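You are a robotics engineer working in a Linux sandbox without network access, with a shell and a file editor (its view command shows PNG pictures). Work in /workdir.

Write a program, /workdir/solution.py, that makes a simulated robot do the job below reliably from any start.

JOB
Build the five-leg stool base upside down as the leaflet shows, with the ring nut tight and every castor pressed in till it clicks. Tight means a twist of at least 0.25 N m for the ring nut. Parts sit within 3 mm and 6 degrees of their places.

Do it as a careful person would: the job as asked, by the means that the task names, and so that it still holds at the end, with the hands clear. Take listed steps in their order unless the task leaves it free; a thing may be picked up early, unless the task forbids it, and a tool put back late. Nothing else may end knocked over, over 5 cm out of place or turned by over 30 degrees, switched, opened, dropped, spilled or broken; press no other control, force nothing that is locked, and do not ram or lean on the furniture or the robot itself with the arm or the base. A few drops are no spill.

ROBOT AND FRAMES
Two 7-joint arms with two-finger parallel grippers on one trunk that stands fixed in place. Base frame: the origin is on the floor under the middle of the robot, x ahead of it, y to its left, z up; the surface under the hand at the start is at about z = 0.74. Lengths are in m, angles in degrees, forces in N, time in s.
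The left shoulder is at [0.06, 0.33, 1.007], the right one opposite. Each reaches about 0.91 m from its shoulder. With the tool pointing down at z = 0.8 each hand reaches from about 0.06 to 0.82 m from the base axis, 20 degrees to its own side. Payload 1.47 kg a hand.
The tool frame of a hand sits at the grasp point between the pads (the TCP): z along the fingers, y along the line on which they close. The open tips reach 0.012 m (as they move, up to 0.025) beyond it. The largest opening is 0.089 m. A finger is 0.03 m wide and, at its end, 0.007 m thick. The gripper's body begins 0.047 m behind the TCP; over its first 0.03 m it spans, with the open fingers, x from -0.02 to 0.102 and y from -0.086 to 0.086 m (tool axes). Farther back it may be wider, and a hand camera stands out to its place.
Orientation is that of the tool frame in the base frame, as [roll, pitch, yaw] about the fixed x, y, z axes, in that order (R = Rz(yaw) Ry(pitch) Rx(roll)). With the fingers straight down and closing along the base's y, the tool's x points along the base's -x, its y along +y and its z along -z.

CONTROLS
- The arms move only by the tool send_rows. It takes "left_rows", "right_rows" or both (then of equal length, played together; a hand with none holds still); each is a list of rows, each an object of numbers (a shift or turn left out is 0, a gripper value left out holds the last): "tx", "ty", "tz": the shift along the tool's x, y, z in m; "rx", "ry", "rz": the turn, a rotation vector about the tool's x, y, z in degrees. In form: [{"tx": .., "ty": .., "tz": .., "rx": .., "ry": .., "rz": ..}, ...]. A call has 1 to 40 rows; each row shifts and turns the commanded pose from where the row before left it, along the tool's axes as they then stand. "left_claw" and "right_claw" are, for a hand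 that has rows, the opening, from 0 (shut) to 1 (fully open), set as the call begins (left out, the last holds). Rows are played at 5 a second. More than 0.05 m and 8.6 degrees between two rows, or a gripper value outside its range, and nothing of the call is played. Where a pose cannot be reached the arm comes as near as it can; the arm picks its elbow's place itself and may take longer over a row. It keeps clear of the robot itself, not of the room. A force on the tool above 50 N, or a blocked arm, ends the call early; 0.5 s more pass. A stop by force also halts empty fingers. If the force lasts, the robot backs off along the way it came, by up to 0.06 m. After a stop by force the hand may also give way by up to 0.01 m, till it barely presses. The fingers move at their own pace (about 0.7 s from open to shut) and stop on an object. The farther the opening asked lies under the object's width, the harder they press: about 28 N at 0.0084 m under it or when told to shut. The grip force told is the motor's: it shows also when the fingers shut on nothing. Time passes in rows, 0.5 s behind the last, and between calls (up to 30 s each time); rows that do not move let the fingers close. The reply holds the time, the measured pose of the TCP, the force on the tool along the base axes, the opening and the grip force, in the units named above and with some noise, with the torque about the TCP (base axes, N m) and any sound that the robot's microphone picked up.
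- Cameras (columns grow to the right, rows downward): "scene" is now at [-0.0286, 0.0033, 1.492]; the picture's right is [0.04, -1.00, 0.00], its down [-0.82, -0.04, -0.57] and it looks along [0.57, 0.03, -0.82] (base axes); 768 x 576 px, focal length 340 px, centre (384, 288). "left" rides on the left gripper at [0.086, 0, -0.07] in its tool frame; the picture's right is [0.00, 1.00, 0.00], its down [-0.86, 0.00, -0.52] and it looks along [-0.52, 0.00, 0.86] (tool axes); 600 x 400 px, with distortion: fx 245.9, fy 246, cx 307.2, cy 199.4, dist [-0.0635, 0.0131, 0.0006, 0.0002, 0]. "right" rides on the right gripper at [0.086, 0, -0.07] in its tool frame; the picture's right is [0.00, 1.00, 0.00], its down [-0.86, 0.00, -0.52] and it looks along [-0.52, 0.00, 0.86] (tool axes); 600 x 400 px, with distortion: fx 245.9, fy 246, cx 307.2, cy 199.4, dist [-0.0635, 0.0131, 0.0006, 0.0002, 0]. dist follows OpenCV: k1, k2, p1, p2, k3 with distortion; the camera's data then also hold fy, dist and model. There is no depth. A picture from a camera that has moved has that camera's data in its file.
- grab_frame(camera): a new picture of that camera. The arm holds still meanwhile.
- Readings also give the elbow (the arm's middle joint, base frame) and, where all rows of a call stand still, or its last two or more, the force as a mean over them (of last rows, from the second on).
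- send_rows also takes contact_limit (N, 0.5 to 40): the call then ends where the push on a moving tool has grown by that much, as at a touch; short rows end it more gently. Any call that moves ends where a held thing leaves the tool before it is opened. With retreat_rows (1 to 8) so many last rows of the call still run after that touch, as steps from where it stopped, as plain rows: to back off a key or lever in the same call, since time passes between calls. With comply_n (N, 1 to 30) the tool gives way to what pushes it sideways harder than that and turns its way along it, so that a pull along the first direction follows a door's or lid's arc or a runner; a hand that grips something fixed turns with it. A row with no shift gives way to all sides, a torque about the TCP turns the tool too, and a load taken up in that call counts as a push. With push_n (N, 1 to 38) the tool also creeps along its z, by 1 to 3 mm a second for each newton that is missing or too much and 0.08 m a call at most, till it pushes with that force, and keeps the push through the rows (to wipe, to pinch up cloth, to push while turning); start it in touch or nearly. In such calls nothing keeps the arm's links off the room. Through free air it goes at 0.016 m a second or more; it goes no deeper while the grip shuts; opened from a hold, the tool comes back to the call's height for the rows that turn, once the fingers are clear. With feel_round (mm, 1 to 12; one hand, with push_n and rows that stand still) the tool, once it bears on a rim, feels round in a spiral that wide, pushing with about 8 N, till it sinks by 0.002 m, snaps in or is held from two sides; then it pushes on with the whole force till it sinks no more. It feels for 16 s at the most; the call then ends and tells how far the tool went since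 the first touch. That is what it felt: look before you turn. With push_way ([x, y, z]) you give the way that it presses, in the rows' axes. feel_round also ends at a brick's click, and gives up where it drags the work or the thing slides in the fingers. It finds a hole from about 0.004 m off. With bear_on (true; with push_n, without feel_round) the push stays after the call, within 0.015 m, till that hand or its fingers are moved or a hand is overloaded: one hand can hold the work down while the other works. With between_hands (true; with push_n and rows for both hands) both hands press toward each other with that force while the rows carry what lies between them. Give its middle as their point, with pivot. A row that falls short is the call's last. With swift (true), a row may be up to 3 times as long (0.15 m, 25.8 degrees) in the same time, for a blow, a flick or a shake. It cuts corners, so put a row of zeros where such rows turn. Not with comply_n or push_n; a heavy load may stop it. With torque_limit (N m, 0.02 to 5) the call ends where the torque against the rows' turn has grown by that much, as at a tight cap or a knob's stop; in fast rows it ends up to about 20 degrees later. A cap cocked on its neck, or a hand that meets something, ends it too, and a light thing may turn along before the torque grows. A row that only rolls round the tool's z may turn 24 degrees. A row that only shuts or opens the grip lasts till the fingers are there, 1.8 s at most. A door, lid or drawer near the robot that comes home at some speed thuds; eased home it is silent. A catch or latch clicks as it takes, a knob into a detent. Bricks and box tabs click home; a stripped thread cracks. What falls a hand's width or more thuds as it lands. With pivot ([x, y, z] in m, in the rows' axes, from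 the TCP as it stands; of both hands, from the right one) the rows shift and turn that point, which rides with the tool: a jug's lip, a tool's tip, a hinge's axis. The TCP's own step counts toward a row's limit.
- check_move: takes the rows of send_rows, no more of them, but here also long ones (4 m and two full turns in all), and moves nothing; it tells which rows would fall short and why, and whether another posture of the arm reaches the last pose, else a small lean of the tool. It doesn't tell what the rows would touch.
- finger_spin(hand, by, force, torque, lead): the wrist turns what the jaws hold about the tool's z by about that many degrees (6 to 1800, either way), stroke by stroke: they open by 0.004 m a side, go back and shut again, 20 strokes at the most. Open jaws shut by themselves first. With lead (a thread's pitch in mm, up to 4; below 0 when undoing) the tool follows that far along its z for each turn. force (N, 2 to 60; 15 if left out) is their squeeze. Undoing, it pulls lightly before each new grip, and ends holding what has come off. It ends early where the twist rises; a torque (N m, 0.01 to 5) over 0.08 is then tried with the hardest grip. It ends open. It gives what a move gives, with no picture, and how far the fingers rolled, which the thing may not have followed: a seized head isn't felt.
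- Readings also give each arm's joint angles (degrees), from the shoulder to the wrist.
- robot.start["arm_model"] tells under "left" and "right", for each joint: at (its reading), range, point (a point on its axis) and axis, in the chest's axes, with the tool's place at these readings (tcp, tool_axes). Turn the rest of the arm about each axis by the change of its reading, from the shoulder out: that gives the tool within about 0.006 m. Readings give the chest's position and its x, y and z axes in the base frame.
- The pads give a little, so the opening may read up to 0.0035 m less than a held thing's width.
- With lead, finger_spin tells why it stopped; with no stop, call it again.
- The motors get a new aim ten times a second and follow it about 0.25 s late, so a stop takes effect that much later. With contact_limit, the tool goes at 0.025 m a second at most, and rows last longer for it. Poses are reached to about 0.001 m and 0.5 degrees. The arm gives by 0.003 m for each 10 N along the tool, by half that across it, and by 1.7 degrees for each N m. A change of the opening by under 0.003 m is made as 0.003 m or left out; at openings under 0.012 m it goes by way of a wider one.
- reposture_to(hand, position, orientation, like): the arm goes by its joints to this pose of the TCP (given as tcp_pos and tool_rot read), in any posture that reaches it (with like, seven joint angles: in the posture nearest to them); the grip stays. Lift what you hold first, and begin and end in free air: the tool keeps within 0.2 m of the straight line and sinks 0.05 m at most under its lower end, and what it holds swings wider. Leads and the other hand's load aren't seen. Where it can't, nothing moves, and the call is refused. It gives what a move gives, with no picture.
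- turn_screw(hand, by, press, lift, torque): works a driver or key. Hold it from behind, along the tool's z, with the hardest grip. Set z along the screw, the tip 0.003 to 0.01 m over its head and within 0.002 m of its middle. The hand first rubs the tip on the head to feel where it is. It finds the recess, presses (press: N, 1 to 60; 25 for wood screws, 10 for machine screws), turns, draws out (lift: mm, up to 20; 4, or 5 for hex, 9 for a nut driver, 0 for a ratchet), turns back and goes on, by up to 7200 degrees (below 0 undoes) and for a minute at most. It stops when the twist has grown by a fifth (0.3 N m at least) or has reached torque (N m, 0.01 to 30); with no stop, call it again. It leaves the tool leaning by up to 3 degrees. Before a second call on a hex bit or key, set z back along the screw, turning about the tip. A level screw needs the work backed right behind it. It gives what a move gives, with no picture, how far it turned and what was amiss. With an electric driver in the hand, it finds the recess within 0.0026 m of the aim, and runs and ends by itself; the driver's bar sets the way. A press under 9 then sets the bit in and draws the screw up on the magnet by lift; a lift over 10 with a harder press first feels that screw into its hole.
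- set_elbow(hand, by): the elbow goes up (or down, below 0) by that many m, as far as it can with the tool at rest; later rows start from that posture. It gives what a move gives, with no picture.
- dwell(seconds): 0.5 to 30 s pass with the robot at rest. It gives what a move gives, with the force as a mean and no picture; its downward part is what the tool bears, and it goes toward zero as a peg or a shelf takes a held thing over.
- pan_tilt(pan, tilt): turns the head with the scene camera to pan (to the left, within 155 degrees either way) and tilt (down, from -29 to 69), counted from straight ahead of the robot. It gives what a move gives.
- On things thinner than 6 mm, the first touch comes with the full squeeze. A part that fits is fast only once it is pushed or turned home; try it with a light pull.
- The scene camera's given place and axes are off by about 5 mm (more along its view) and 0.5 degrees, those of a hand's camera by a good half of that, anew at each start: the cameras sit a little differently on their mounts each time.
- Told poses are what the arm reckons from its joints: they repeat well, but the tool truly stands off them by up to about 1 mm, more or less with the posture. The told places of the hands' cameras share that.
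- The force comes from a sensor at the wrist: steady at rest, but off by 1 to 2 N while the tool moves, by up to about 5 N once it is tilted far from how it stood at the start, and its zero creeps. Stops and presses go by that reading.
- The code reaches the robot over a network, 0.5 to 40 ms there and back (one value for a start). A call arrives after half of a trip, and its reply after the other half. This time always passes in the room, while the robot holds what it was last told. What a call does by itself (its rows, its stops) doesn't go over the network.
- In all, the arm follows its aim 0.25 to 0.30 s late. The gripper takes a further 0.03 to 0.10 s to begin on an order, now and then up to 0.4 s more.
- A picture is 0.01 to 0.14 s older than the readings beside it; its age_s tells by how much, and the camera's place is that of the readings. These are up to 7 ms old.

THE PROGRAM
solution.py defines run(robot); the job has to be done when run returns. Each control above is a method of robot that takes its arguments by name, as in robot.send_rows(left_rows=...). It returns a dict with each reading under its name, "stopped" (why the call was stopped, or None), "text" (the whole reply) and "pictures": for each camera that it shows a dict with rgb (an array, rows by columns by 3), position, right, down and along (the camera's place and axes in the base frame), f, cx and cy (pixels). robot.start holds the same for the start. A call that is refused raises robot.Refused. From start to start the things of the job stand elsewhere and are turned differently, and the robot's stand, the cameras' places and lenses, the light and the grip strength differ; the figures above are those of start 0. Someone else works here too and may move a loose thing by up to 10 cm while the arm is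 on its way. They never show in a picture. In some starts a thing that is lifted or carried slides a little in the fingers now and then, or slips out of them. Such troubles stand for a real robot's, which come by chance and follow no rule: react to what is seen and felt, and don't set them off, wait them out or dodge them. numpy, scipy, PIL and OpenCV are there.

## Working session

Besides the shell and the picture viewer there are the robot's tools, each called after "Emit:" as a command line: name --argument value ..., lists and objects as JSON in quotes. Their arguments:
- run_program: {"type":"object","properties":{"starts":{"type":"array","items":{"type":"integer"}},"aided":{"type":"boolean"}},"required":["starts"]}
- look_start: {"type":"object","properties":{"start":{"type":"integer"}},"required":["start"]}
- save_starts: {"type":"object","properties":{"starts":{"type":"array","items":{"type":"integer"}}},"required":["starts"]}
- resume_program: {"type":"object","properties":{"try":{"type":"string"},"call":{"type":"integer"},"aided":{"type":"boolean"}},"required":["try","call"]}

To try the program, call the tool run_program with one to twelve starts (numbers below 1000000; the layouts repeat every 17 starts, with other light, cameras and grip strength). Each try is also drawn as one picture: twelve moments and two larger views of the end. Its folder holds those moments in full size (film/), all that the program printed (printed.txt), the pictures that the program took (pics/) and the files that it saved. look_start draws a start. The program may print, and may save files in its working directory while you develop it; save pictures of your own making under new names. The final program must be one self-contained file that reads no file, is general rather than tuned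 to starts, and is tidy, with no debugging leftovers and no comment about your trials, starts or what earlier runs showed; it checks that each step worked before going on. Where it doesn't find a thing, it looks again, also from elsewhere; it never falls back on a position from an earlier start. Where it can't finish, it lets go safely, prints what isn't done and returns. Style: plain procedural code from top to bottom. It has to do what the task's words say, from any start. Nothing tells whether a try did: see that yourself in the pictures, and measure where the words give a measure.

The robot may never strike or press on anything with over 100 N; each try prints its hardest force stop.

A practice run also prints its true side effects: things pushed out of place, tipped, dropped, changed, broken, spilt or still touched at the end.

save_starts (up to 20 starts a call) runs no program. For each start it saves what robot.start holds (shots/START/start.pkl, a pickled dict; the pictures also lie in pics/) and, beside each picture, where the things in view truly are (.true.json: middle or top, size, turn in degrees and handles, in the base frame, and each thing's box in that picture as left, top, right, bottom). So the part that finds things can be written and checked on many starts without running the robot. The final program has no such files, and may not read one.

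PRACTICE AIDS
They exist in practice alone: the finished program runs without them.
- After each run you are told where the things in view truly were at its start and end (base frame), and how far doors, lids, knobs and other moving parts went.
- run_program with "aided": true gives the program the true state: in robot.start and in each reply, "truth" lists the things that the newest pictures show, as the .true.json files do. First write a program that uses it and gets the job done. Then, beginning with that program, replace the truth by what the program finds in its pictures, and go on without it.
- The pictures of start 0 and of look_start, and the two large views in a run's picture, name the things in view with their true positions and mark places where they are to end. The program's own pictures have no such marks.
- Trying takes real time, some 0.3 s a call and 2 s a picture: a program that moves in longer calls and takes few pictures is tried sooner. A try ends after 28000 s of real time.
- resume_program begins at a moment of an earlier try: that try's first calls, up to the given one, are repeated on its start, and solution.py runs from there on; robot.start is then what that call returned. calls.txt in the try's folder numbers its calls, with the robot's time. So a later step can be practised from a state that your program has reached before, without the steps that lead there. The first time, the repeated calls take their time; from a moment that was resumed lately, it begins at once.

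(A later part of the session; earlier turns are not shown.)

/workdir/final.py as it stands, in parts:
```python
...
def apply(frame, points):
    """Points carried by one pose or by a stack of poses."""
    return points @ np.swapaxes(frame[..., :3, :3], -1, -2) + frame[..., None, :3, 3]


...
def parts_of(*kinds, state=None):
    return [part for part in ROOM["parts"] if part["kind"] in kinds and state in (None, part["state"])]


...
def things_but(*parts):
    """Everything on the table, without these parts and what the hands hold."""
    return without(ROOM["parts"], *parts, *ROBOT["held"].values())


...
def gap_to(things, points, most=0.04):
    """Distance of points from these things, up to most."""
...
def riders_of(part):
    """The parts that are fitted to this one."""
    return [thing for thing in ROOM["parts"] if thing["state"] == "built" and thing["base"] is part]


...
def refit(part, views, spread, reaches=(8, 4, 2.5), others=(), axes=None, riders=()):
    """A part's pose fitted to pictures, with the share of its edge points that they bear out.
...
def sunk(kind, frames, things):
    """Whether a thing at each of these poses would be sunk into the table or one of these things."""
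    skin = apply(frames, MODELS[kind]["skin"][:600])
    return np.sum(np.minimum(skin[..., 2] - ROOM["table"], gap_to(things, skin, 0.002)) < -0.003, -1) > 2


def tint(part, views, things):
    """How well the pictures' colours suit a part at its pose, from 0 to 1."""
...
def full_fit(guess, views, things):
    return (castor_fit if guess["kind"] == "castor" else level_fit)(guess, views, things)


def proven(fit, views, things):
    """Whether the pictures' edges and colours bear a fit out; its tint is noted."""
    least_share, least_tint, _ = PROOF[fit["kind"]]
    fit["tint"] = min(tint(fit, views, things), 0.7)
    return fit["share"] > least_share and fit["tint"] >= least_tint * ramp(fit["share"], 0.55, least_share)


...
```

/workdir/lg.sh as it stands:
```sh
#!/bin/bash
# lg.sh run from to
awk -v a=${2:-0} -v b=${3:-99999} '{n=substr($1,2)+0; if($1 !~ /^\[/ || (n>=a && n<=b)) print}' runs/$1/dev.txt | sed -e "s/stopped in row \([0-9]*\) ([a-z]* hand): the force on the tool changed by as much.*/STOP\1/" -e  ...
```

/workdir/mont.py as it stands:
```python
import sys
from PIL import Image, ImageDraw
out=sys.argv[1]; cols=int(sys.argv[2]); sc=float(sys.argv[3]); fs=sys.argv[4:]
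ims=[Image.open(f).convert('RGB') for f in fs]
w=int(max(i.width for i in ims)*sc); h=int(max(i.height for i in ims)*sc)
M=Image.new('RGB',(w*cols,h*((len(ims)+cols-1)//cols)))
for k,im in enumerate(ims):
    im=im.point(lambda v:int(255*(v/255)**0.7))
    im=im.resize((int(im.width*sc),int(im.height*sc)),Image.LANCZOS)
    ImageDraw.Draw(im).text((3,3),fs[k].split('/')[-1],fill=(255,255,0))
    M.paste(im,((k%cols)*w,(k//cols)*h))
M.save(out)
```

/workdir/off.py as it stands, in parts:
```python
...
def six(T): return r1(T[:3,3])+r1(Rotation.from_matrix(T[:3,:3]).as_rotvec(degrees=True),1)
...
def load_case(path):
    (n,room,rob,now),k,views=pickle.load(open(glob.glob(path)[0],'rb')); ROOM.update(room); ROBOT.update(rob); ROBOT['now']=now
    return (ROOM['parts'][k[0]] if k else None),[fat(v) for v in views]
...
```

Emit:
run_program --starts '[154,156,159,160,161,163,164,165,167,168]'

```text
start 154: the program ran to its end; ended at 929 s after 637 calls; force stops 0; side effects: none; picture: runs/027_start154/film.png
truly, at the start (base frame, m): slotted hub middle [0.469, 0.121, 0.777], turned 106.0 degrees; locking plate middle [0.565, -0.272, 0.768], turned -90.0 degrees; base leg middle [0.305, 0.474, 0.775], turned 64.0 degrees; socket insert middle [0.307, -0.358, 0.767], turned -90.0 degrees; base leg middle [0.403, 0.516, 0.775], turned 85.0 degrees; socket insert middle [0.365, -0.361, 0.767], turned 93.0 degrees; base leg middle [0.453, 0.433, 0.775], turned 89.0 degrees; socket insert middle [0.454, -0.363, 0.767], turned 111.0 degrees; base leg middle [0.569, 0.471, 0.775], turned -81.0 degrees; socket insert middle [0.547, -0.371, 0.767], turned -68.0 degrees; base leg middle [0.654, 0.496, 0.775], turned 85.0 degrees; socket insert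 middle [0.695, -0.19, 0.755], turned -134.0 degrees; ring nut middle [0.35, -0.162, 0.749], turned 53.0 degrees; grey castor middle [0.311, -0.428, 0.796], turned 0.0 degrees; grey castor middle [0.395, -0.428, 0.796], turned 0.0 degrees; grey castor middle [0.479, -0.428, 0.796], turned 0.0 degrees
truly, at the end (base frame, m): slotted hub middle [0.477, 0.06, 0.777], turned -48.0 degrees; locking plate middle [0.478, 0.061, 0.794], turned 47.0 degrees; base leg middle [0.601, -0.011, 0.763], turned -30.0 degrees; socket insert middle [0.43, -0.169, 0.771], turned -113.0 degrees; base leg middle [0.42, 0.19, 0.763], turned 114.0 degrees; socket insert middle [0.243, 0.036, 0.771], turned 6.0 degrees; base leg middle [0.336, 0.046, 0.763], turned -174.0 degrees; base leg middle [0.583, 0.156, 0.763], turned 42.0 degrees; socket insert middle [0.652, 0.218, 0.771], turned 105.0 degrees; base leg middle [0.448, -0.079, 0.763], turned -102.0 degrees; ring nut middle [0.477, 0.06, 0.811], turned 73.0 degrees; grey castor middle [0.426, -0.186, 0.805], turned -101.0 degrees; grey castor middle [0.227, 0.034, 0.805], turned -174.0 degrees; grey castor middle [0.696, -0.065, 0.805], turned -29.0 degrees; grey castor middle [0.376, 0.291, 0.805], turned 114.0 degrees; grey castor middle [0.665, 0.229, 0.805], turned 42.0 degrees
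The stool base is built.

start 156: the program ran to its end; ended at 1348 s after 832 calls; force stops 0; side effects: none; picture: runs/027_start156/film.png
truly, at the start (base frame, m): slotted hub middle [0.643, 0.039, 0.777], turned -60.0 degrees; locking plate middle [0.675, -0.272, 0.768], turned -90.0 degrees; base leg middle [0.394, 0.509, 0.775], turned 84.0 degrees; socket insert middle [0.417, -0.358, 0.767], turned -90.0 degrees; base leg middle [0.51, 0.5, 0.775], turned 94.0 degrees; socket insert middle [0.501, -0.358, 0.767], turned -90.0 degrees; base leg middle [0.594, 0.506, 0.775], turned 94.0 degrees; socket insert middle [0.585, -0.358, 0.767], turned -90.0 degrees; base leg middle [0.678, 0.512, 0.775], turned 94.0 degrees; socket insert middle [0.777, -0.161, 0.755], turned -152.0 degrees; base leg middle [0.8, 0.435, 0.775], turned 54.0 degrees; socket insert middle [0.732, -0.366, 0.767], turned 85.0 degrees; ring nut middle [0.545, -0.202, 0.759], turned -41.0 degrees; grey castor middle [0.464, -0.52, 0.774], turned 148.0 degrees; grey castor middle [0.505, -0.428, 0.796], turned 0.0 degrees; grey castor middle [0.589, -0.428, 0.796], turned 0.0 degrees
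truly, at the end (base frame, m): slotted hub middle [0.556, 0.101, 0.777], turned -73.0 degrees; locking plate middle [0.557, 0.1, 0.794], turned -133.0 degrees; base leg middle [0.692, 0.142, 0.763], turned 17.0 degrees; socket insert middle [0.334, 0.176, 0.771], turned 116.0 degrees; base leg middle [0.422, 0.147, 0.763], turned 161.0 degrees; socket insert middle [0.693, -0.09, 0.771], turned -174.0 degrees; base leg middle [0.472, -0.013, 0.763], turned -127.0 degrees; socket insert middle [0.781, 0.169, 0.771], turned -59.0 degrees; base leg middle [0.559, 0.242, 0.763], turned 89.0 degrees; socket insert middle [0.417, -0.087, 0.771], turned 23.0 degrees; base leg middle [0.638, -0.015, 0.763], turned -54.0 degrees; socket insert middle [0.561, 0.335, 0.771], turned 40.0 degrees; ring nut middle [0.556, 0.101, 0.811], turned -21.0 degrees; grey castor middle [0.406, -0.101, 0.805], turned -127.0 degrees; grey castor middle [0.702, -0.104, 0.805], turned -54.0 degrees; grey castor middle [0.561, 0.352, 0.805], turned 90.0 degrees
Trouble: the leg was not gripped well.
The stool base is built.

start 159: the program ran to its end; ended at 1126 s after 759 calls; force stops 0; side effects: none; picture: runs/027_start159/film.png
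truly, at the start (base frame, m): slotted hub middle [0.641, 0.149, 0.777], turned 55.0 degrees; locking plate middle [0.675, -0.222, 0.768], turned -90.0 degrees; base leg middle [0.482, 0.354, 0.763], turned 148.0 degrees; socket insert middle [0.417, -0.308, 0.767], turned -90.0 degrees; base leg middle [0.501, 0.555, 0.775], turned 90.0 degrees; socket insert middle [0.501, -0.308, 0.767], turned -90.0 degrees; base leg middle [0.585, 0.555, 0.775], turned 90.0 degrees; socket insert middle [0.55, -0.328, 0.767], turned -90.0 degrees; base leg middle [0.669, 0.555, 0.775], turned 90.0 degrees; socket insert middle [0.631, -0.325, 0.767], turned 20.0 degrees; base leg middle [0.819, 0.434, 0.763], turned 63.0 degrees; socket insert middle [0.767, -0.274, 0.767], turned 135.0 degrees; ring nut middle [0.458, -0.208, 0.761], turned 1.0 degrees; grey castor middle [0.421, -0.378, 0.796], turned 0.0 degrees; grey castor middle [0.505, -0.378, 0.796], turned 0.0 degrees; grey castor middle [0.589, -0.378, 0.796], turned 0.0 degrees
truly, at the end (base frame, m): slotted hub middle [0.558, 0.109, 0.777], turned -72.0 degrees; locking plate middle [0.559, 0.109, 0.794], turned 69.0 degrees; base leg middle [0.475, -0.006, 0.763], turned -126.0 degrees; socket insert middle [0.335, 0.184, 0.771], turned -78.0 degrees; base leg middle [0.423, 0.154, 0.763], turned 162.0 degrees; socket insert middle [0.783, 0.181, 0.771], turned 4.0 degrees; base leg middle [0.694, 0.153, 0.763], turned 18.0 degrees; socket insert middle [0.697, -0.081, 0.771], turned 112.0 degrees; base leg middle [0.558, 0.251, 0.763], turned 90.0 degrees; socket insert middle [0.557, 0.344, 0.771], turned -97.0 degrees; base leg middle [0.642, -0.006, 0.763], turned -54.0 degrees; socket insert middle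 [0.421, -0.081, 0.771], turned 24.0 degrees; ring nut middle [0.558, 0.109, 0.811], turned 44.0 degrees; grey castor middle [0.798, 0.186, 0.805], turned 19.0 degrees; grey castor middle [0.557, 0.361, 0.805], turned 91.0 degrees; grey castor middle [0.411, -0.095, 0.805], turned -126.0 degrees
The stool base is built.

start 160: the program ran to its end; ended at 1915 s after 1148 calls; force stops 0; side effects: none; picture: runs/027_start160/film.png
truly, at the start (base frame, m): slotted hub middle [0.617, 0.142, 0.777], turned 64.0 degrees; locking plate middle [0.725, -0.222, 0.768], turned -90.0 degrees; base leg middle [0.428, 0.409, 0.772], turned 72.0 degrees; socket insert middle [0.447, -0.331, 0.767], turned 1.0 degrees; base leg middle [0.524, 0.561, 0.775], turned 90.0 degrees; socket insert middle [0.51, -0.307, 0.767], turned -114.0 degrees; base leg middle [0.606, 0.39, 0.763], turned -164.0 degrees; socket insert middle [0.583, -0.307, 0.767], turned 38.0 degrees; base leg middle [0.692, 0.562, 0.775], turned 90.0 degrees; socket insert middle [0.719, -0.308, 0.767], turned -90.0 degrees; base leg middle [0.855, 0.592, 0.77], turned -125.0 degrees; socket insert middle [0.758, -0.323, 0.767], turned -7.0 degrees; ring nut middle [0.611, -0.099, 0.749], turned -33.0 degrees; grey castor middle [0.411, -0.405, 0.772], turned 1.0 degrees; grey castor middle [0.555, -0.378, 0.796], turned 0.0 degrees; grey castor middle [0.639, -0.378, 0.796], turned 0.0 degrees
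truly, at the end (base frame, m): slotted hub middle [0.575, 0.169, 0.777], turned -85.0 degrees; locking plate middle [0.576, 0.169, 0.794], turned -19.0 degrees; base leg middle [0.469, 0.076, 0.763], turned -139.0 degrees; socket insert middle [0.667, -0.046, 0.771], turned -85.0 degrees; base leg middle [0.631, 0.039, 0.763], turned -67.0 degrees; socket insert middle [0.373, 0.288, 0.771], turned -150.0 degrees; base leg middle [0.453, 0.241, 0.763], turned 149.0 degrees; socket insert middle [0.81, 0.19, 0.771], turned 70.0 degrees; base leg middle [0.606, 0.308, 0.763], turned 77.0 degrees; socket insert middle [0.628, 0.399, 0.771], turned -32.0 degrees; base leg middle [0.717, 0.182, 0.763], turned 5.0 degrees; socket insert middle [0.399, 0.015, 0.771], turned 31.0 degrees; ring nut middle [0.575, 0.169, 0.811], turned 28.0 degrees; grey castor middle [0.674, -0.061, 0.805], turned -67.0 degrees; grey castor middle [0.631, 0.415, 0.805], turned 77.0 degrees; grey castor middle [0.826, 0.192, 0.805], turned 5.0 degrees
Trouble: the right arm was stopped on its way.
Trouble: the castor was not gripped well.
Trouble: the castor did not come up with the hand.
Trouble: the castor has slid in the fingers.
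Trouble: the castor is not where it was.
The stool base is built.

start 161: the program ran to its end; ended at 3600 s after 2303 calls; force stops 0; side effects: none; picture: runs/027_start161/film.png
truly, at the start (base frame, m): slotted hub middle [0.552, -0.029, 0.777], turned 164.0 degrees; locking plate middle [0.668, -0.334, 0.768], turned -92.0 degrees; base leg middle [0.42, 0.311, 0.772], turned 83.0 degrees; socket insert middle [0.407, -0.412, 0.767], turned -92.0 degrees; base leg middle [0.479, 0.461, 0.775], turned 90.0 degrees; socket insert middle [0.523, -0.41, 0.767], turned -115.0 degrees; base leg middle [0.563, 0.461, 0.775], turned 90.0 degrees; socket insert middle [0.575, -0.417, 0.767], turned -92.0 degrees; base leg middle [0.647, 0.461, 0.775], turned 90.0 degrees; socket insert middle [0.769, -0.313, 0.767], turned 171.0 degrees; base leg middle [0.749, 0.41, 0.775], turned 117.0 degrees; socket insert middle [0.771, -0.233, 0.755], turned -107.0 degrees; ring nut middle [0.383, -0.26, 0.758], turned -38.0 degrees; grey castor middle [0.379, -0.526, 0.777], turned 36.0 degrees; grey castor middle [0.471, -0.5, 0.791], turned 87.0 degrees; grey castor middle [0.578, -0.501, 0.791], turned 58.0 degrees
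truly, at the end (base frame, m): slotted hub middle [0.568, -0.001, 0.777], turned 16.0 degrees; locking plate middle [0.569, -0.002, 0.794], turned 113.0 degrees; base leg middle [0.426, 0.002, 0.763], turned 179.0 degrees; socket insert middle [0.497, 0.224, 0.771], turned -165.0 degrees; base leg middle [0.521, -0.134, 0.763], turned -109.0 degrees; socket insert middle [0.756, -0.143, 0.771], turned 67.0 degrees; base leg middle [0.685, 0.081, 0.763], turned 35.0 degrees; socket insert middle [0.761, 0.134, 0.771], turned 63.0 degrees; base leg middle [0.526, 0.135, 0.763], turned 108.0 degrees; socket insert middle [0.49, -0.222, 0.771], turned 44.0 degrees; base leg middle [0.681, -0.087, 0.763], turned -37.0 degrees; socket insert middle [0.333, 0.003, 0.771], turned 72.0 degrees; ring nut middle [0.568, -0.001, 0.811], turned 155.0 degrees; grey castor middle [0.379, -0.526, 0.777], turned 36.0 degrees; grey castor middle [0.485, -0.238, 0.805], turned -109.0 degrees; grey castor middle [0.316, 0.003, 0.805], turned 179.0 degrees
Trouble: the castor has slid in the fingers.
Trouble: the insert does not show in its socket.
Trouble: the castor did not turn.
Trouble: the insert is out of reach.
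Trouble: the insert is out of reach.
Trouble: the insert is out of reach.
Trouble: the insert is out of reach.
Trouble: the insert is out of reach.
Trouble: the insert is out of reach.
Trouble: the insert is out of reach.
Trouble: the insert could not be fitted.
Trouble: the insert is out of reach.
Trouble: the insert is out of reach.
Trouble: the insert is out of reach.
Trouble: the insert is out of reach.
Trouble: the insert is out of reach.
Trouble: the insert is out of reach.
Trouble: the insert is out of reach.
Trouble: the insert could not be fitted.
Trouble: the insert is out of reach.
Trouble: the insert is out of reach.
Trouble: the insert is out of reach.
Trouble: the insert is out of reach.
Trouble: the insert is out of reach.
Trouble: the insert is out of reach.
Trouble: the insert is out of reach.
Trouble: the insert could not be fitted.
Trouble: the insert is out of reach.
Trouble: the insert is out of reach.
Trouble: the insert is out of reach.
Trouble: the insert is out of reach.
Trouble: the insert is out of reach.
Trouble: the insert is out of reach.
Trouble: the insert is out of reach.
Trouble: the insert could not be fitted.
Trouble: the insert is out of reach.
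Trouble: the insert is out of reach.
Trouble: the insert is out of reach.
Trouble: the insert is out of reach.
Trouble: the insert is out of reach.
Trouble: the insert is out of reach.
Trouble: the insert is out of reach.
Trouble: the insert could not be fitted.
Trouble: the insert is out of reach.
Trouble: the insert is out of reach.
Trouble: the insert is out of reach.
Trouble: the insert is out of reach.
Trouble: the insert is out of reach.
^^^
  File "/workdir/src/g_motion.py", line 48, in glide
    return play(hand, rows_between(tool(hand), target, step) + [{}], **options)
  File "/workdir/src/g_motion.py", line 44, in play
    return command("send_rows", **{hand + "_rows": rows}, **options)["stopped"]
           ~~~~~~~^^^^^^^^^^^^^^^^^^^^^^^^^^^^^^^^^^^^^^^^^^^^^^^^^^
  File "<string>", line 11, in command
RuntimeError: too long

start 163: the program ran to its end; ended at 1109 s after 721 calls; force stops 0; side effects: none; picture: runs/027_start163/film.png
truly, at the start (base frame, m): slotted hub middle [0.55, 0.064, 0.777], turned 37.0 degrees; locking plate middle [0.575, -0.322, 0.768], turned -90.0 degrees; base leg middle [0.264, 0.391, 0.775], turned 97.0 degrees; socket insert middle [0.317, -0.408, 0.767], turned -90.0 degrees; base leg middle [0.335, 0.425, 0.775], turned 90.0 degrees; socket insert middle [0.436, -0.419, 0.767], turned -18.0 degrees; base leg middle [0.442, 0.307, 0.772], turned 105.0 degrees; socket insert middle [0.485, -0.408, 0.767], turned -90.0 degrees; base leg middle [0.556, 0.461, 0.775], turned 93.0 degrees; socket insert middle [0.71, -0.294, 0.755], turned 90.0 degrees; base leg middle [0.745, 0.411, 0.763], turned 101.0 degrees; socket insert middle [0.72, -0.19, 0.755], turned -41.0 degrees; ring nut middle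 [0.469, -0.162, 0.749], turned 164.0 degrees; grey castor middle [0.321, -0.478, 0.796], turned 0.0 degrees; grey castor middle [0.405, -0.478, 0.796], turned 0.0 degrees; grey castor middle [0.489, -0.478, 0.796], turned 0.0 degrees
truly, at the end (base frame, m): slotted hub middle [0.456, -0.018, 0.777], turned 4.0 degrees; locking plate middle [0.456, -0.018, 0.794], turned -53.0 degrees; base leg middle [0.546, -0.128, 0.763], turned -51.0 degrees; base leg middle [0.379, -0.137, 0.763], turned -123.0 degrees; socket insert middle [0.23, 0.042, 0.771], turned 26.0 degrees; base leg middle [0.588, 0.034, 0.763], turned 22.0 degrees; base leg middle [0.319, 0.018, 0.763], turned 165.0 degrees; socket insert middle [0.675, 0.068, 0.771], turned 126.0 degrees; base leg middle [0.448, 0.124, 0.763], turned 93.0 degrees; ring nut middle [0.456, -0.018, 0.811], turned -5.0 degrees; grey castor middle [0.616, -0.213, 0.805], turned -51.0 degrees; grey castor middle [0.69, 0.074, 0.805], turned 21.0 degrees; grey castor middle [0.442, 0.234, 0.805], turned 93.0 degrees; grey castor middle [0.213, 0.046, 0.805], turned 165.0 degrees; grey castor middle [0.319, -0.229, 0.805], turned -123.0 degrees; leg board middle [0.472, 0.457, 0.746], turned -87.0 degrees
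The stool base is built.

start 164: the program ran to its end; ended at 1021 s after 697 calls; force stops 0; side effects: none; picture: runs/027_start164/film.png
truly, at the start (base frame, m): slotted hub middle [0.399, 0.015, 0.777], turned 12.0 degrees; locking plate middle [0.534, -0.287, 0.768], turned -89.0 degrees; base leg middle [0.326, 0.468, 0.775], turned 77.0 degrees; socket insert middle [0.279, -0.38, 0.767], turned -89.0 degrees; base leg middle [0.366, 0.309, 0.763], turned 3.0 degrees; socket insert middle [0.363, -0.378, 0.767], turned -89.0 degrees; base leg middle [0.439, 0.508, 0.775], turned 95.0 degrees; socket insert middle [0.447, -0.376, 0.767], turned -89.0 degrees; base leg middle [0.539, 0.515, 0.775], turned 99.0 degrees; socket insert middle [0.623, -0.234, 0.767], turned -31.0 degrees; base leg middle [0.707, 0.414, 0.763], turned 86.0 degrees; socket insert middle [0.459, -0.184, 0.755], turned 104.0 degrees; ring nut middle [0.32, -0.163, 0.749], turned 71.0 degrees; grey castor middle [0.289, -0.44, 0.791], turned -89.0 degrees; grey castor middle [0.368, -0.448, 0.796], turned 2.0 degrees; grey castor middle [0.452, -0.445, 0.796], turned 2.0 degrees
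truly, at the end (base frame, m): slotted hub middle [0.455, 0.03, 0.777], turned 17.0 degrees; locking plate middle [0.455, 0.031, 0.794], turned -38.0 degrees; base leg middle [0.57, -0.054, 0.763], turned -36.0 degrees; socket insert middle [0.379, -0.192, 0.771], turned 72.0 degrees; base leg middle [0.313, 0.032, 0.763], turned 180.0 degrees; socket insert middle [0.22, 0.033, 0.771], turned -73.0 degrees; base leg middle [0.571, 0.113, 0.763], turned 35.0 degrees; socket insert middle [0.647, 0.167, 0.771], turned 65.0 degrees; base leg middle [0.412, 0.165, 0.763], turned 108.0 degrees; base leg middle [0.409, -0.104, 0.763], turned -109.0 degrees; socket insert middle [0.383, 0.254, 0.771], turned 108.0 degrees; ring nut middle [0.455, 0.03, 0.811], turned -102.0 degrees; grey castor middle [0.203, 0.032, 0.805], turned 179.0 degrees; grey castor middle [0.659, -0.119, 0.805], turned -36.0 degrees; grey castor middle [0.66, 0.177, 0.805], turned 36.0 degrees; grey castor middle [0.378, 0.27, 0.805], turned 107.0 degrees
Trouble: the leg is not where it was.
The stool base is built.

start 165: the program ran to its end; ended at 2467 s after 1502 calls; force stops 0; side effects: none; picture: runs/027_start165/film.png
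truly, at the start (base frame, m): slotted hub middle [0.689, 0.089, 0.777], turned -21.0 degrees; locking plate middle [0.725, -0.322, 0.768], turned -90.0 degrees; base leg middle [0.456, 0.454, 0.775], turned 91.0 degrees; socket insert middle [0.596, -0.415, 0.767], turned -104.0 degrees; base leg middle [0.529, 0.276, 0.77], turned 88.0 degrees; socket insert middle [0.526, -0.404, 0.767], turned -22.0 degrees; base leg middle [0.596, 0.367, 0.775], turned 90.0 degrees; socket insert middle [0.635, -0.408, 0.767], turned -90.0 degrees; base leg middle [0.708, 0.459, 0.775], turned 91.0 degrees; socket insert middle [0.799, -0.425, 0.767], turned 92.0 degrees; base leg middle [0.845, 0.477, 0.773], turned -71.0 degrees; socket insert middle [0.805, -0.231, 0.755], turned 18.0 degrees; ring nut middle [0.433, -0.393, 0.761], turned -162.0 degrees; grey castor middle [0.455, -0.569, 0.768], turned -49.0 degrees; grey castor middle [0.55, -0.484, 0.791], turned 87.0 degrees; grey castor middle [0.639, -0.478, 0.796], turned 0.0 degrees
truly, at the end (base frame, m): slotted hub middle [0.583, -0.006, 0.777], turned -131.0 degrees; locking plate middle [0.583, -0.006, 0.794], turned 5.0 degrees; base leg middle [0.528, -0.136, 0.763], turned -113.0 degrees; base leg middle [0.552, 0.132, 0.763], turned 103.0 degrees; socket insert middle [0.786, 0.113, 0.771], turned 137.0 degrees; base leg middle [0.442, 0.008, 0.763], turned 174.0 degrees; socket insert middle [0.531, 0.222, 0.771], turned 133.0 degrees; base leg middle [0.706, 0.066, 0.763], turned 31.0 degrees; socket insert middle [0.349, 0.017, 0.771], turned -6.0 degrees; base leg middle [0.69, -0.1, 0.763], turned -41.0 degrees; ring nut middle [0.583, -0.006, 0.811], turned -152.0 degrees; grey castor middle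 [0.772, -0.172, 0.805], turned -42.0 degrees; grey castor middle [0.332, 0.018, 0.805], turned 175.0 degrees; grey castor middle [0.485, -0.237, 0.805], turned -113.0 degrees; grey castor middle [0.8, 0.122, 0.805], turned 32.0 degrees; grey castor middle [0.527, 0.239, 0.805], turned 103.0 degrees
Trouble: the leg does not lie in its place.
Trouble: the leg did not come up with the hand.
Trouble: the left hand met something.
Trouble: the leg did not go in.
Trouble: the right arm was stopped on its way.
Trouble: the insert does not show in its socket.
Trouble: the right hand met something.
Trouble: the right hand met something.
Trouble: the right hand met something.
Trouble: the right hand met something.
The stool base is built.

start 167: the program ran to its end; ended at 1763 s after 1062 calls; force stops 0; side effects: none; picture: runs/027_start167/film.png
truly, at the start (base frame, m): slotted hub middle [0.675, 0.068, 0.777], turned -118.0 degrees; locking plate middle [0.707, -0.22, 0.768], turned -87.0 degrees; base leg middle [0.418, 0.469, 0.775], turned 108.0 degrees; socket insert middle [0.453, -0.319, 0.767], turned -87.0 degrees; base leg middle [0.542, 0.523, 0.775], turned 94.0 degrees; socket insert middle [0.537, -0.315, 0.767], turned -87.0 degrees; base leg middle [0.62, 0.484, 0.775], turned 97.0 degrees; socket insert middle [0.585, -0.321, 0.767], turned 145.0 degrees; base leg middle [0.705, 0.463, 0.775], turned 79.0 degrees; socket insert middle [0.818, -0.177, 0.767], turned 154.0 degrees; base leg middle [0.84, 0.498, 0.773], turned 123.0 degrees; socket insert middle [0.729, -0.307, 0.767], turned 127.0 degrees; ring nut middle [0.552, -0.156, 0.758], turned 124.0 degrees; grey castor middle [0.483, -0.484, 0.779], turned 105.0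 degrees; grey castor middle [0.545, -0.385, 0.796], turned 3.0 degrees; grey castor middle [0.629, -0.381, 0.796], turned 3.0 degrees
truly, at the end (base frame, m): slotted hub middle [0.566, 0.1, 0.777], turned -90.0 degrees; locking plate middle [0.566, 0.1, 0.794], turned 75.0 degrees; base leg middle [0.451, 0.016, 0.763], turned -144.0 degrees; socket insert middle [0.637, -0.124, 0.771], turned -132.0 degrees; base leg middle [0.609, -0.036, 0.763], turned -73.0 degrees; socket insert middle [0.802, 0.098, 0.771], turned -1.0 degrees; base leg middle [0.612, 0.235, 0.763], turned 71.0 degrees; socket insert middle [0.378, 0.24, 0.771], turned -7.0 degrees; base leg middle [0.452, 0.185, 0.763], turned 143.0 degrees; socket insert middle [0.376, -0.038, 0.771], turned -54.0 degrees; base leg middle [0.708, 0.099, 0.763], turned 0.0 degrees; socket insert middle [0.642, 0.322, 0.771], turned -46.0 degrees; ring nut middle [0.566, 0.1, 0.811], turned 76.0 degrees; grey castor middle [0.364, 0.25, 0.805], turned 142.0 degrees; grey castor middle [0.818, 0.098, 0.805], turned 0.0 degrees; grey castor middle [0.362, -0.048, 0.805], turned -144.0 degrees
Trouble: the left hand met something.
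Trouble: the castor is not to be found.
The stool base is built.

start 168: the program ran to its end; ended at 1575 s after 1014 calls; force stops 0; side effects: none; picture: runs/027_start168/film.png
truly, at the start (base frame, m): slotted hub middle [0.607, 0.084, 0.777], turned -157.0 degrees; locking plate middle [0.725, -0.272, 0.768], turned -90.0 degrees; base leg middle [0.461, 0.481, 0.775], turned 76.0 degrees; socket insert middle [0.467, -0.358, 0.767], turned -90.0 degrees; base leg middle [0.534, 0.431, 0.775], turned 89.0 degrees; socket insert middle [0.551, -0.358, 0.767], turned -90.0 degrees; base leg middle [0.618, 0.43, 0.775], turned 89.0 degrees; socket insert middle [0.507, -0.364, 0.767], turned -35.0 degrees; base leg middle [0.702, 0.43, 0.775], turned 89.0 degrees; socket insert middle [0.672, -0.373, 0.767], turned -41.0 degrees; base leg middle [0.786, 0.429, 0.775], turned 89.0 degrees; socket insert middle [0.814, -0.22, 0.767], turned -50.0 degrees; ring nut middle [0.64, -0.166, 0.749], turned 15.0 degrees; grey castor middle [0.471, -0.428, 0.796], turned 0.0 degrees; grey castor middle [0.555, -0.428, 0.796], turned 0.0 degrees; grey castor middle [0.639, -0.428, 0.796], turned 0.0 degrees
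truly, at the end (base frame, m): slotted hub middle [0.605, 0.041, 0.777], turned 11.0 degrees; locking plate middle [0.606, 0.042, 0.794], turned -20.0 degrees; base leg middle [0.579, 0.18, 0.763], turned 101.0 degrees; socket insert middle [0.372, 0.07, 0.771], turned 40.0 degrees; base leg middle [0.546, -0.088, 0.763], turned -114.0 degrees; socket insert middle [0.508, -0.172, 0.771], turned 6.0 degrees; base leg middle [0.729, 0.11, 0.763], turned 29.0 degrees; socket insert middle [0.562, 0.271, 0.771], turned 156.0 degrees; base leg middle [0.464, 0.058, 0.763], turned 173.0 degrees; socket insert middle [0.811, 0.154, 0.771], turned -76.0 degrees; base leg middle [0.709, -0.057, 0.763], turned -43.0 degrees; socket insert middle [0.778, -0.12, 0.771], turned -42.0 degrees; ring nut middle [0.605, 0.041, 0.811], turned -2.0 degrees; grey castor middle [0.501, -0.188, 0.805], turned -115.0 degrees; grey castor middle [0.559, 0.288, 0.805], turned 101.0 degrees; grey castor middle [0.825, 0.163, 0.805], turned 29.0 degrees
Trouble: the leg was not gripped well.
Trouble: the insert did not come up with the hand.
Trouble: the right hand met something.
Trouble: the right arm was stopped on its way.
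The stool base is built.
```

```bash
cd /workdir; grep -n "FAILED" runs/027_start161/dev.txt | head -6 | cut -c1-120; n=$(grep "FAILED" runs/027_start161/dev.txt | head -1 | sed 's/^\[\([0-9]*\).*/\1/'); ./lg.sh 027_start161 $((n-22)) $((n+290)) 130 | grep -v -E "dwell|^[0-9]+ +(left|right) \{cl: 5\}|FIND_STOOL|RECOVER" | head -130
```

```text
262:[534 t845] FAILED fit_castor the castor has slid in the fingers
335:[694 t1094] FAILED fit_castor the insert does not show in its socket
405:[842 t1327] FAILED swivel the castor did not turn
406:[842 t1327] FAILED fit_castor the castor did not turn
424:[885 t1395] FAILED make_room the insert is out of reach
425:[885 t1395] FAILED fit_insert the insert is out of reach
516 fit castor 4 .52 [-.8 0 .6] 
516 found castor .52 [.2 1.8 .5 2.7 -1.7 -.5] None
516 grip left castor [444.2 166.8 744.5] [-.8 0 .6] fit cost .2 lean 37 w 48
520 see castor True [.43 .44 .43 .42 .43 .43 .43] [-.7 -.2 1.2 -.2 -.1 .6]
523 gripped True w 48.0
526 line_up leg [759.6 134.4 763.1] lean 15 cost .0
528 held castor [.3] .55 [-5.1 1.6 16.5 -1.1 14.8 0] w 48.0
528 see leg True [.68] [.7 .9 0 0 0 .3]
531 held castor [.64] .64 [-1 .2 1 -.2 .8 -.2] w 48.0
531 see leg True [.58] [-.5 .7 0 0 0 -.2]
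534 held castor [.64] .64 [-.9 .3 1.2 -.1 .8 -.1] w 48.0
534 see leg True [.57] [-.7 .5 0 0 0 -.2]
534 FAILED fit_castor the castor has slid in the fingers
536 left {cl: 7} F [-.1 .7 -1] w 48.0 z 955.9 Tz -.07 
546 see hub True [.66] [-.1 .1 0 0 0 0]
548 put [418 172 744] [-.8 0 .7] lean 18 cost .0 
550 held castor [.52] .52 [.1 -.7 .8 -.2 1.7 -.2] w 48.0
552 left {cl: 3} F [.1 .3 -.6] w 48.0 z 815.7 Tz .02 STOP14
554 HUNT castor
566 fit castor 4 .52 [-.8 0 .6] 
566 found castor .52 [1.8 .8 .2 2.8 .6 -.6] None
566 FIT_CASTOR castor
566 grip left castor [419.8 172.8 744.2] [-.8 0 .6] fit cost .5 lean 22 w 48
570 see castor True [.42 .44 .43 .4 .42 .42 .42] [-.2 .2 1.4 0 -.4 .5]
573 gripped True w 48.0
576 line_up leg [330 3.8 764] lean 30 cost .0
578 held castor [.53] .53 [-.8 -.2 -.4 -.5 .4 -.3] w 48.0
578 see leg True [.49] [2.1 -.1 0 0 0 -.1]
581 held castor [.54] .54 [-.6 .3 -.6 -.1 .6 .1] w 48.0
581 see leg True [.45 .31 .36 .42 .4 .39 .38] [-.3 -.3 0 0 0 0]
581 offset [.1 -.1 60.5]
583 left {cl: 5 cn: 2} F [0 .2 .7] w 48.0 z 833.3 Tz .06 STOP11
583 lowered [.6 -.7 1.9]
585 press [.6 -.6 1.9] turn [-.2 -.1 -.1]
586 left {} F [-3.3 3 16.5] w 48.0 z 833.0 Tz .08 
587 left {} F [-3.3 4.2 21.3] w 48.0 z 832.1 Tz .11 heard: snap
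590 FIT_CASTOR castor
590 HUNT castor
604 fit castor 4 .52 [-.2 0 1] 
604 found castor .52 [2.2 .7 -1.2 .7 -1.9 .4] None
604 grip right castor [674.6 -520.2 753] [-.2 0 1] carry cost 1.0 lean 10 w 54
608 see castor True [.63] [0 -.1 .4 -.1 .3 .1]
611 gripped True w 52.6
615 put [362 -140.8 740.8] [-.5 0 .9] lean 30 cost 7.2 
617 held castor [.49] .49 [-1.2 .8 -.8 .1 -.6 -.6] w 52.6
619 right {cl: 3} F [.1 -.3 .2] w 52.6 z 794.4 Tz -.02 STOP13
621 HUNT castor
633 fit castor 4 .53 [-.8 0 .6] 
633 found castor .53 [-10.2 -7 4.1 -11 19.7 .6] None
633 grip left castor [351.8 -147.8 744.9] [-.8 0 .6] fit cost .2 lean 38 w 48
638 see castor True [.5] [-.2 .8 1.2 0 -.4 -.1]
641 gripped True w 48.0
645 line_up leg [762.1 134.8 763.8] lean 15 cost .0
647 held castor [.56] .56 [-.1 .2 -1.2 .7 .5 .3] w 48.0
647 see leg True [.63] [-1.8 -.9 0 0 0 .6]
650 held castor [.56] .56 [-.5 .5 -1.1 .7 .4 .3] w 48.0
650 see leg True [.59] [.1 .6 0 0 0 0]
650 offset [.2 -.2 59.8]
652 left {cl: 5 cn: 2} F [-.3 .7 .3] w 48.0 z 834.4 Tz -.01 STOP11
652 lowered [.2 -.8 2.6]
654 press [.2 -.8 2.6] turn [-.2 .1 .3]
655 left {} F [-4.5 1.3 9.1] w 48.0 z 833.9 Tz -.05 
656 left {} F [-5.4 1.9 14.4] w 48.0 z 833.7 Tz -.06 
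657 left {} F [-5 2.1 17] w 48.0 z 833.6 Tz -.06 
658 left {} F [-5.5 2.4 19.3] w 48.0 z 833.0 Tz -.09 heard: snap
661 FIT_CASTOR castor
661 HUNT castor
676 fit castor 4 .52 [-.2 0 1] 
676 found castor .52 [-.1 2.3 -.6 1.3 -.1 -.4] None
676 grip right castor [471.9 -523.9 752.8] [-.2 0 1] fit cost 1.4 lean 6 w 48
680 see castor True [.55] [1.1 .3 .4 0 -.4 1]
683 gripped True w 48.0
686 line_up leg [756.5 -144.2 764] lean 15 cost .0
688 held castor [.49] .49 [2.8 -.3 -1.1 .8 .1 -.3] w 48.0
688 see leg True [.53] [-1.8 .1 0 0 0 .8]
691 held castor [.5] .5 [2.4 -.2 -.9 .8 .1 -.2] w 48.0
694 held castor [.49] .49 [2.8 -.1 -.7 .8 .1 -.3] w 48.0
694 offset [-.1 0 59.7]
694 FAILED fit_castor the insert does not show in its socket
696 right {cl: 7} F [.5 -.7 -.9] w 48.0 z 942.8 Tz .02 
706 see hub True [.64] [0 .5 0 0 0 -.3]
708 put [573 -154 744] [-.8 0 .7] lean 34 cost .0 
710 held castor [.43] .43 [1.8 .5 -1.7 .3 0 -.3] w 48.0
712 right {cl: 3} F [-.1 -.5 -1.2] w 48.0 z 781.9 Tz -.03 STOP15
714 HUNT castor
726 fit castor 4 .53 [-.8 0 .6] 
726 found castor .53 [-1.8 .7 .8 1 3.4 -.5] None
726 FIT_CASTOR castor
726 HUNT insert
737 fit insert 3 .76 [0 0 1] True
737 found insert .76 [.4 2.9 .4 0 0 0] True
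737 FIT_INSERT insert
737 grip right castor [571.2 -153.3 744.8] [-.8 0 .6] fit cost .5 lean 22 w 48
741 see castor True [.52] [.2 .1 1.1 0 -.6 .1]
744 gripped True w 48.0
747 line_up leg [488.4 -224.3 764.1] lean 30 cost .0
749 held castor [.53] .53 [.2 1.1 0 -.4 .5 -.2] w 48.0
749 see leg True [.54] [1.8 3 0 0 0 .3]
752 held castor [.52] .52 [.5 1.3 -.2 -.5 .4 -.3] w 48.0
752 see leg True [.51] [.1 .1 0 0 0 0]
755 held castor [.52] .52 [.2 1.3 -.1 -.4 .4 -.2] w 48.0
755 see leg True [.54] [0 -.2 0 0 0 0]
755 offset [.2 -.4 59.7]
757 right {cl: 5 cn: 2} F [-.4 -.8 1.3] w 48.0 z 834.2 Tz -.02 STOP11
757 lowered [.2 .2 1.3]
759 press [.3 .3 1.4] turn [0 0 .2]
760 right {} F [-3.8 -2.8 15.3] w 48.0 z 833.8 Tz .02 
761 right {} F [-5.4 -2.8 22.1] w 48.0 z 833.1 Tz .05 heard: snap
764 FIT_CASTOR castor
764 HUNT castor
776 fit castor 4 .57 [0 1 0] 
776 found castor .57 [-2.2 -.8 -.9 -.3 -1.2 -2] None
776 grip right castor [746.7 -513.1 775.4] [0 1 0] carry cost 1.0 lean 1 w 54
780 see castor True [.55] [0 .8 1.6 .1 0 -.3]
783 gripped True w 54.2
786 put [634.5 -234.5 764] [0 1 0] lean 0 cost 13.4 
788 held castor [.46] .46 [-.8 .4 -.4 .3 -.7 0] w 54.2
790 right {cl: 3} F [.2 -.6 .1] w 54.2 z 776.2 Tz .01 STOP14
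792 HUNT castor
804 fit castor 4 .55 [0 1 0] 
804 found castor .55 [.5 .1 -.4 .9 .2 -.2] None
804 grip right castor [635 -234.4 763.6] [0 1 0] carry cost 1.0 lean 44 w 54
808 see castor True [.61] [.4 .3 1.3 .1 -.2 .1]
811 gripped True w 54.2
814 REFUSED reposture_to the robot turned down a move (it found no way there; nothing moved)
816 line_up leg [755.9 -144.6 764] lean 45 cost 6.2
818 held castor [.68] .68 [-2.2 1.9 -.3 -.1 -.1 .4] w 54.2
818 see leg True [.5] [-1.2 2.4 0 0 0 .4]
821 held castor [.67] .67 [-1.9 1.9 -.5 -.1 0 .4] w 54.2
821 see leg True [.52] [.5 0 0 0 0 -.2]
```

```bash
cd /workdir && ./lg.sh 027_start161 821 915 170; R=runs/027_start161; ls $R/o08[2-9]* $R/o069*; python mont.py /tmp/m.png 3 0.62 $R/o0691see.jpg $R/o0694see.jpg $R/o0737*.jpg $R/o082[1-9]see.jpg $R/o08[3-8]*.jpg
```

```text
821 held castor [.67] .67 [-1.9 1.9 -.5 -.1 0 .4] w 54.2
821 see leg True [.52] [.5 0 0 0 0 -.2]
824 held castor [.67] .67 [-2 1.3 -.6 -.2 -.1 .3] w 54.2
824 see leg True [.58] [.3 .2 0 0 0 -.2]
827 held castor [.69] .69 [-1.9 1.4 -.6 -.1 -.1 .3] w 54.2
827 see leg True [.57] [.1 .5 0 0 0 -.1]
827 offset [0 -.5 59.6]
829 right {cl: 5 cn: 2} F [-1.6 -.5 4.1] w 54.2 z 829.6 Tz -.03 
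829 lowered [-.4 .7 1.5]
833 SWIVEL castor
833 grip right castor [755.6 -141.5 765.5] [0 0 1] fit cost .5 lean 30 w 48
838 see castor True [.53] [-1.2 -1.7 0 0 0 -.2]
840 right {cl: 5} F [.7 -.9 -.1] w 60.5 z 833.7 Tz .1 
841 gripped True w 48.4
842 FAILED swivel the castor did not turn
842 FAILED fit_castor the castor did not turn
842 RECOVER castor
843 dwell right {seconds: 1} F [.7 -.9 .4] w 48.4 z 833.9 Tz .07 
844 right {cl: 7} F [.8 -.8 -.6] w 48.4 z 883.2 Tz .05 
844 FIND_STOOL
854 see hub True [.62] [1 -.9 -.1 0 0 -.4]
856 put [618 -232 744] [-.8 0 .7] lean 19 cost .0 
858 held castor [.5] .5 [2.7 -.6 .1 .8 .2 .4] w 48.4
860 right {cl: 3} F [.5 -.8 .6] w 48.0 z 782.6 Tz -.02 STOP14
862 HUNT castor
874 fit castor 4 .52 [-.8 0 .6] 
874 found castor .52 [.6 .3 -.1 -2.5 0 .9] None
874 FIT_CASTOR castor
874 HUNT insert
885 fit insert 3 .76 [0 0 1] 
885 found insert .42 [-1.3 5.6 56.9 175 -11.9 5] False
885 FIT_INSERT insert
885 MAKE_ROOM insert
885 FAILED make_room the insert is out of reach
885 FAILED fit_insert the insert is out of reach
885 RECOVER insert
886 dwell right {seconds: 1} F [1 -1 -.8] w 62.0 z 858.7 Tz .18 
888 FIND_STOOL
897 see hub True [.65] [.2 -.4 0 0 0 .3]
897 HUNT insert
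907 fit insert 3 .41 [-.1 0 -1] 
907 found insert .41 [-.2 -.2 .3 .1 -.3 0] False
907 FIT_INSERT insert
907 MAKE_ROOM insert
907 FAILED make_room the insert is out of reach
907 FAILED fit_insert the insert is out of reach
907 RECOVER insert
908 dwell right {seconds: 1} F [1.1 -1.2 -.7] w 74.1 z 862.4 Tz .21 
910 FIND_STOOL
  File "<string>" line 116 in run
  File "/workdir/src/j_job.py" line 443 in run
  persist(step next_part(kind))
  ~~~~~~~^^^^^^^^^^^^^^^^^^^^^^^
  File "/workdir/src/j_job.py" line 111 in persist
  return step(part)
  File "<string>" line 93 in g
  File "/workdir/src/j_job.py" line 367 in fit_castor
  check_inserts(castor)
  ~~~~~~~~~~~~~^^^^^^^^
  File "/workdir/src/j_job.py" line 315 in check_inserts
  persist(fit_insert insert)
  ~~~~~~~^^^^^^^^^^^^^^^^^^^^
  File "/workdir/src/j_job.py" line 110 in persist
  recover(part attempt in (2 5))
  ~~~~~~~^^^^^^^^^^^^^^^^^^^^^^^^^
  File "<string>" line 93 in g
  File "/workdir/src/i_handling.py" line 353 in recover
  draw_back()
  ~~~~~~~~~^^
  File "/workdir/src/i_handling.py" line 347 in draw_back
  back_off(hand max(opening(hand) + .012 .04))
  ~~~~~~~~^^^^^^^^^^^^^^^^^^^^^^^^^^^^^^^^^^^^^^^^
  File "/workdir/src/i_handling.py" line 103 in back_off
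  glide(hand tool(hand) @ shift(z=-.065))
  ~~~~~^^^^^^^^^^^^^^^^^^^^^^^^^^^^^^^^^^^^
  File "/workdir/src/g_motion.py" line 48 in glide
  return play(hand rows_between(tool(hand) target step) + [{}] **options)
  File "/workdir/src/g_motion.py" line 44 in play
  return command("send_rows" **{hand + "_rows": rows} **options)["stopped"]
  ~~~~~~~^^^^^^^^^^^^^^^^^^^^^^^^^^^^^^^^^^^^^^^^^^^^^^^^^^
  File "<string>" line 11 in command
RuntimeError: too long

runs/027_start161/o0691held.jpg
runs/027_start161/o0694held.jpg
runs/027_start161/o0821held.jpg
runs/027_start161/o0821see.jpg
runs/027_start161/o0824held.jpg
runs/027_start161/o0824see.jpg
runs/027_start161/o0827held.jpg
runs/027_start161/o0827see.jpg
runs/027_start161/o0838see.jpg
runs/027_start161/o0848see.jpg
runs/027_start161/o0858held.jpg
runs/027_start161/o0865hunt.jpg
runs/027_start161/o0891see.jpgTraceback (most recent call last):
  File "/workdir/mont.py", line 4, in <module>
    ims=[Image.open(f).convert('RGB') for f in fs]
         ~~~~~~~~~~^^^
    fp = builtins.open(filename, "rb")
FileNotFoundError: [Errno 2] No such file or directory: 'runs/027_start161/o0691see.jpg'
```

View /tmp/m.png

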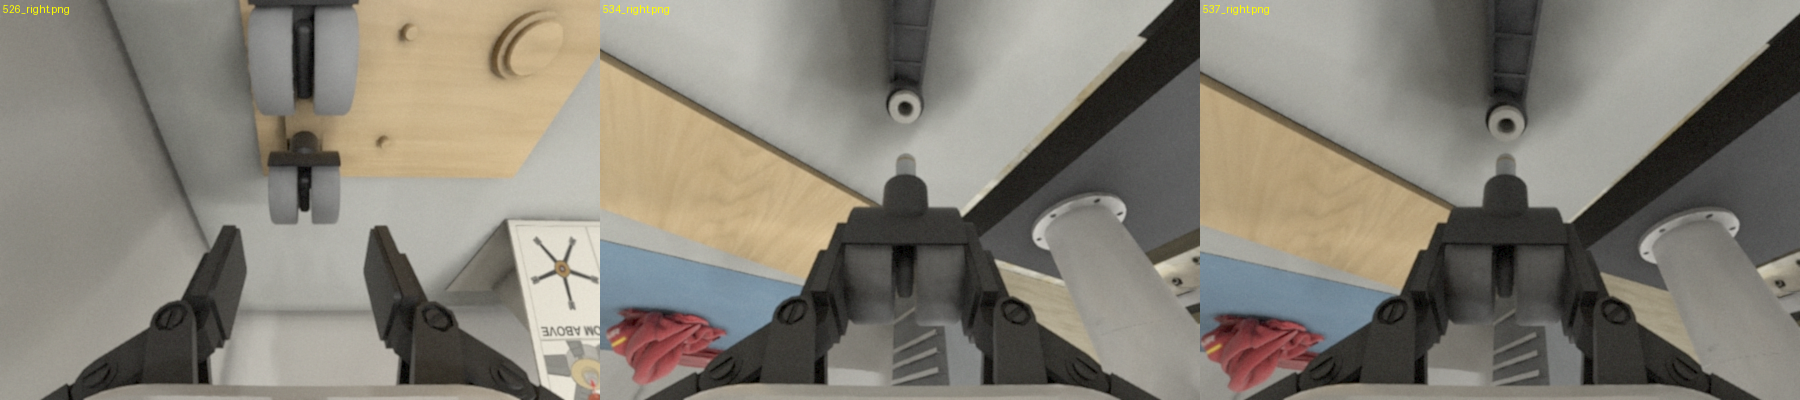

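```bash
cd /workdir && R=runs/027_start161; python mont.py /tmp/m.png 3 0.62 $R/o0688see.jpg $R/o0694held.jpg $R/o0838see.jpg; sed -n '841,843p' $R/calls.txt; grep -n "^\[842" $R/dev.txt | cut -c1-400; ls $R/c08[78]*; python - <<'EOF'
exec(open('/workdir/off.py').read())
part,views=load_case('/workdir/runs/027_start161/c0885hunt.pkl')
things=things_but(part); print(six(part['pose']),[six(l['pose']@INSERT_SEAT) for l in parts_of('leg')])
fit=refit(part, views, (4, 4, 5, 8, 8, 8), (10, 6, 4, 3, 2.5), things); print(fit['share'],six(fit['pose']), sunk('insert',fit['pose'],things), tint(fit,views,things))
f=full_fit(part,views,things); print(f['share'],six(f['pose']),sunk('insert',f['pose'],things),proven(f,views,things),f['tint'])
skin=apply(f['pose'],MODELS['insert']['skin'][:600]); print(np.sort(gap_to(things,skin,.002))[:10])
for l in parts_of('leg'): print(six(l['pose']@SOCKET),[r['kind'] for r in riders_of(l)])
EOF
```

```text
841 1336.8 s reposture_to
842 1339.7 s reposture_to
843 1341.2 s send_rows
405:[842 t1327] FAILED swivel the castor did not turn
406:[842 t1327] FAILED fit_castor the castor did not turn
407:[842 t1327] RECOVER castor real 2796 cpu 282
runs/027_start161/c0874hunt.pkl
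runs/027_start161/c0885hunt.pkl
[755.8, -146.8, 755.8, -0.0, 0.1, 172.2] [[764.6, 132.2, 755.6, -0.0, 0.0, 34.2], [502.1, 226.7, 755.5, -0.0, 0.0, 106.2], [487.8, -224.6, 755.9, -0.0, -0.0, -109.8], [331.0, 6.2, 755.7, -0.0, 0.1, 178.2], [755.8, -146.8, 755.8, -0.0, -0.0, -37.8]]
0.7641804897630636 [756.1, -143.1, 756.5, -0.7, -1.1, 172.2] True 0.8496731849128544
0.7641804897630636 [756.1, -143.1, 756.5, -0.7, -1.1, 172.2] True True 0.7
[-0.0035     -0.00310555 -0.00310555 -0.00310555 -0.00310555 -0.00266228
 -0.00266228 -0.00266228 -0.0025     -0.0025    ]
[764.6, 132.1, 740.1, -0.0, 0.0, 34.2] ['insert', 'castor']
[502.1, 226.7, 740.0, -0.0, 0.0, 106.2] ['insert']
[487.8, -224.6, 740.4, -0.0, -0.0, -109.8] ['insert', 'castor']
[331.0, 6.2, 740.2, -0.0, 0.1, 178.2] ['insert', 'castor']
[755.8, -146.8, 740.3, -0.0, -0.0, -37.8] []
```

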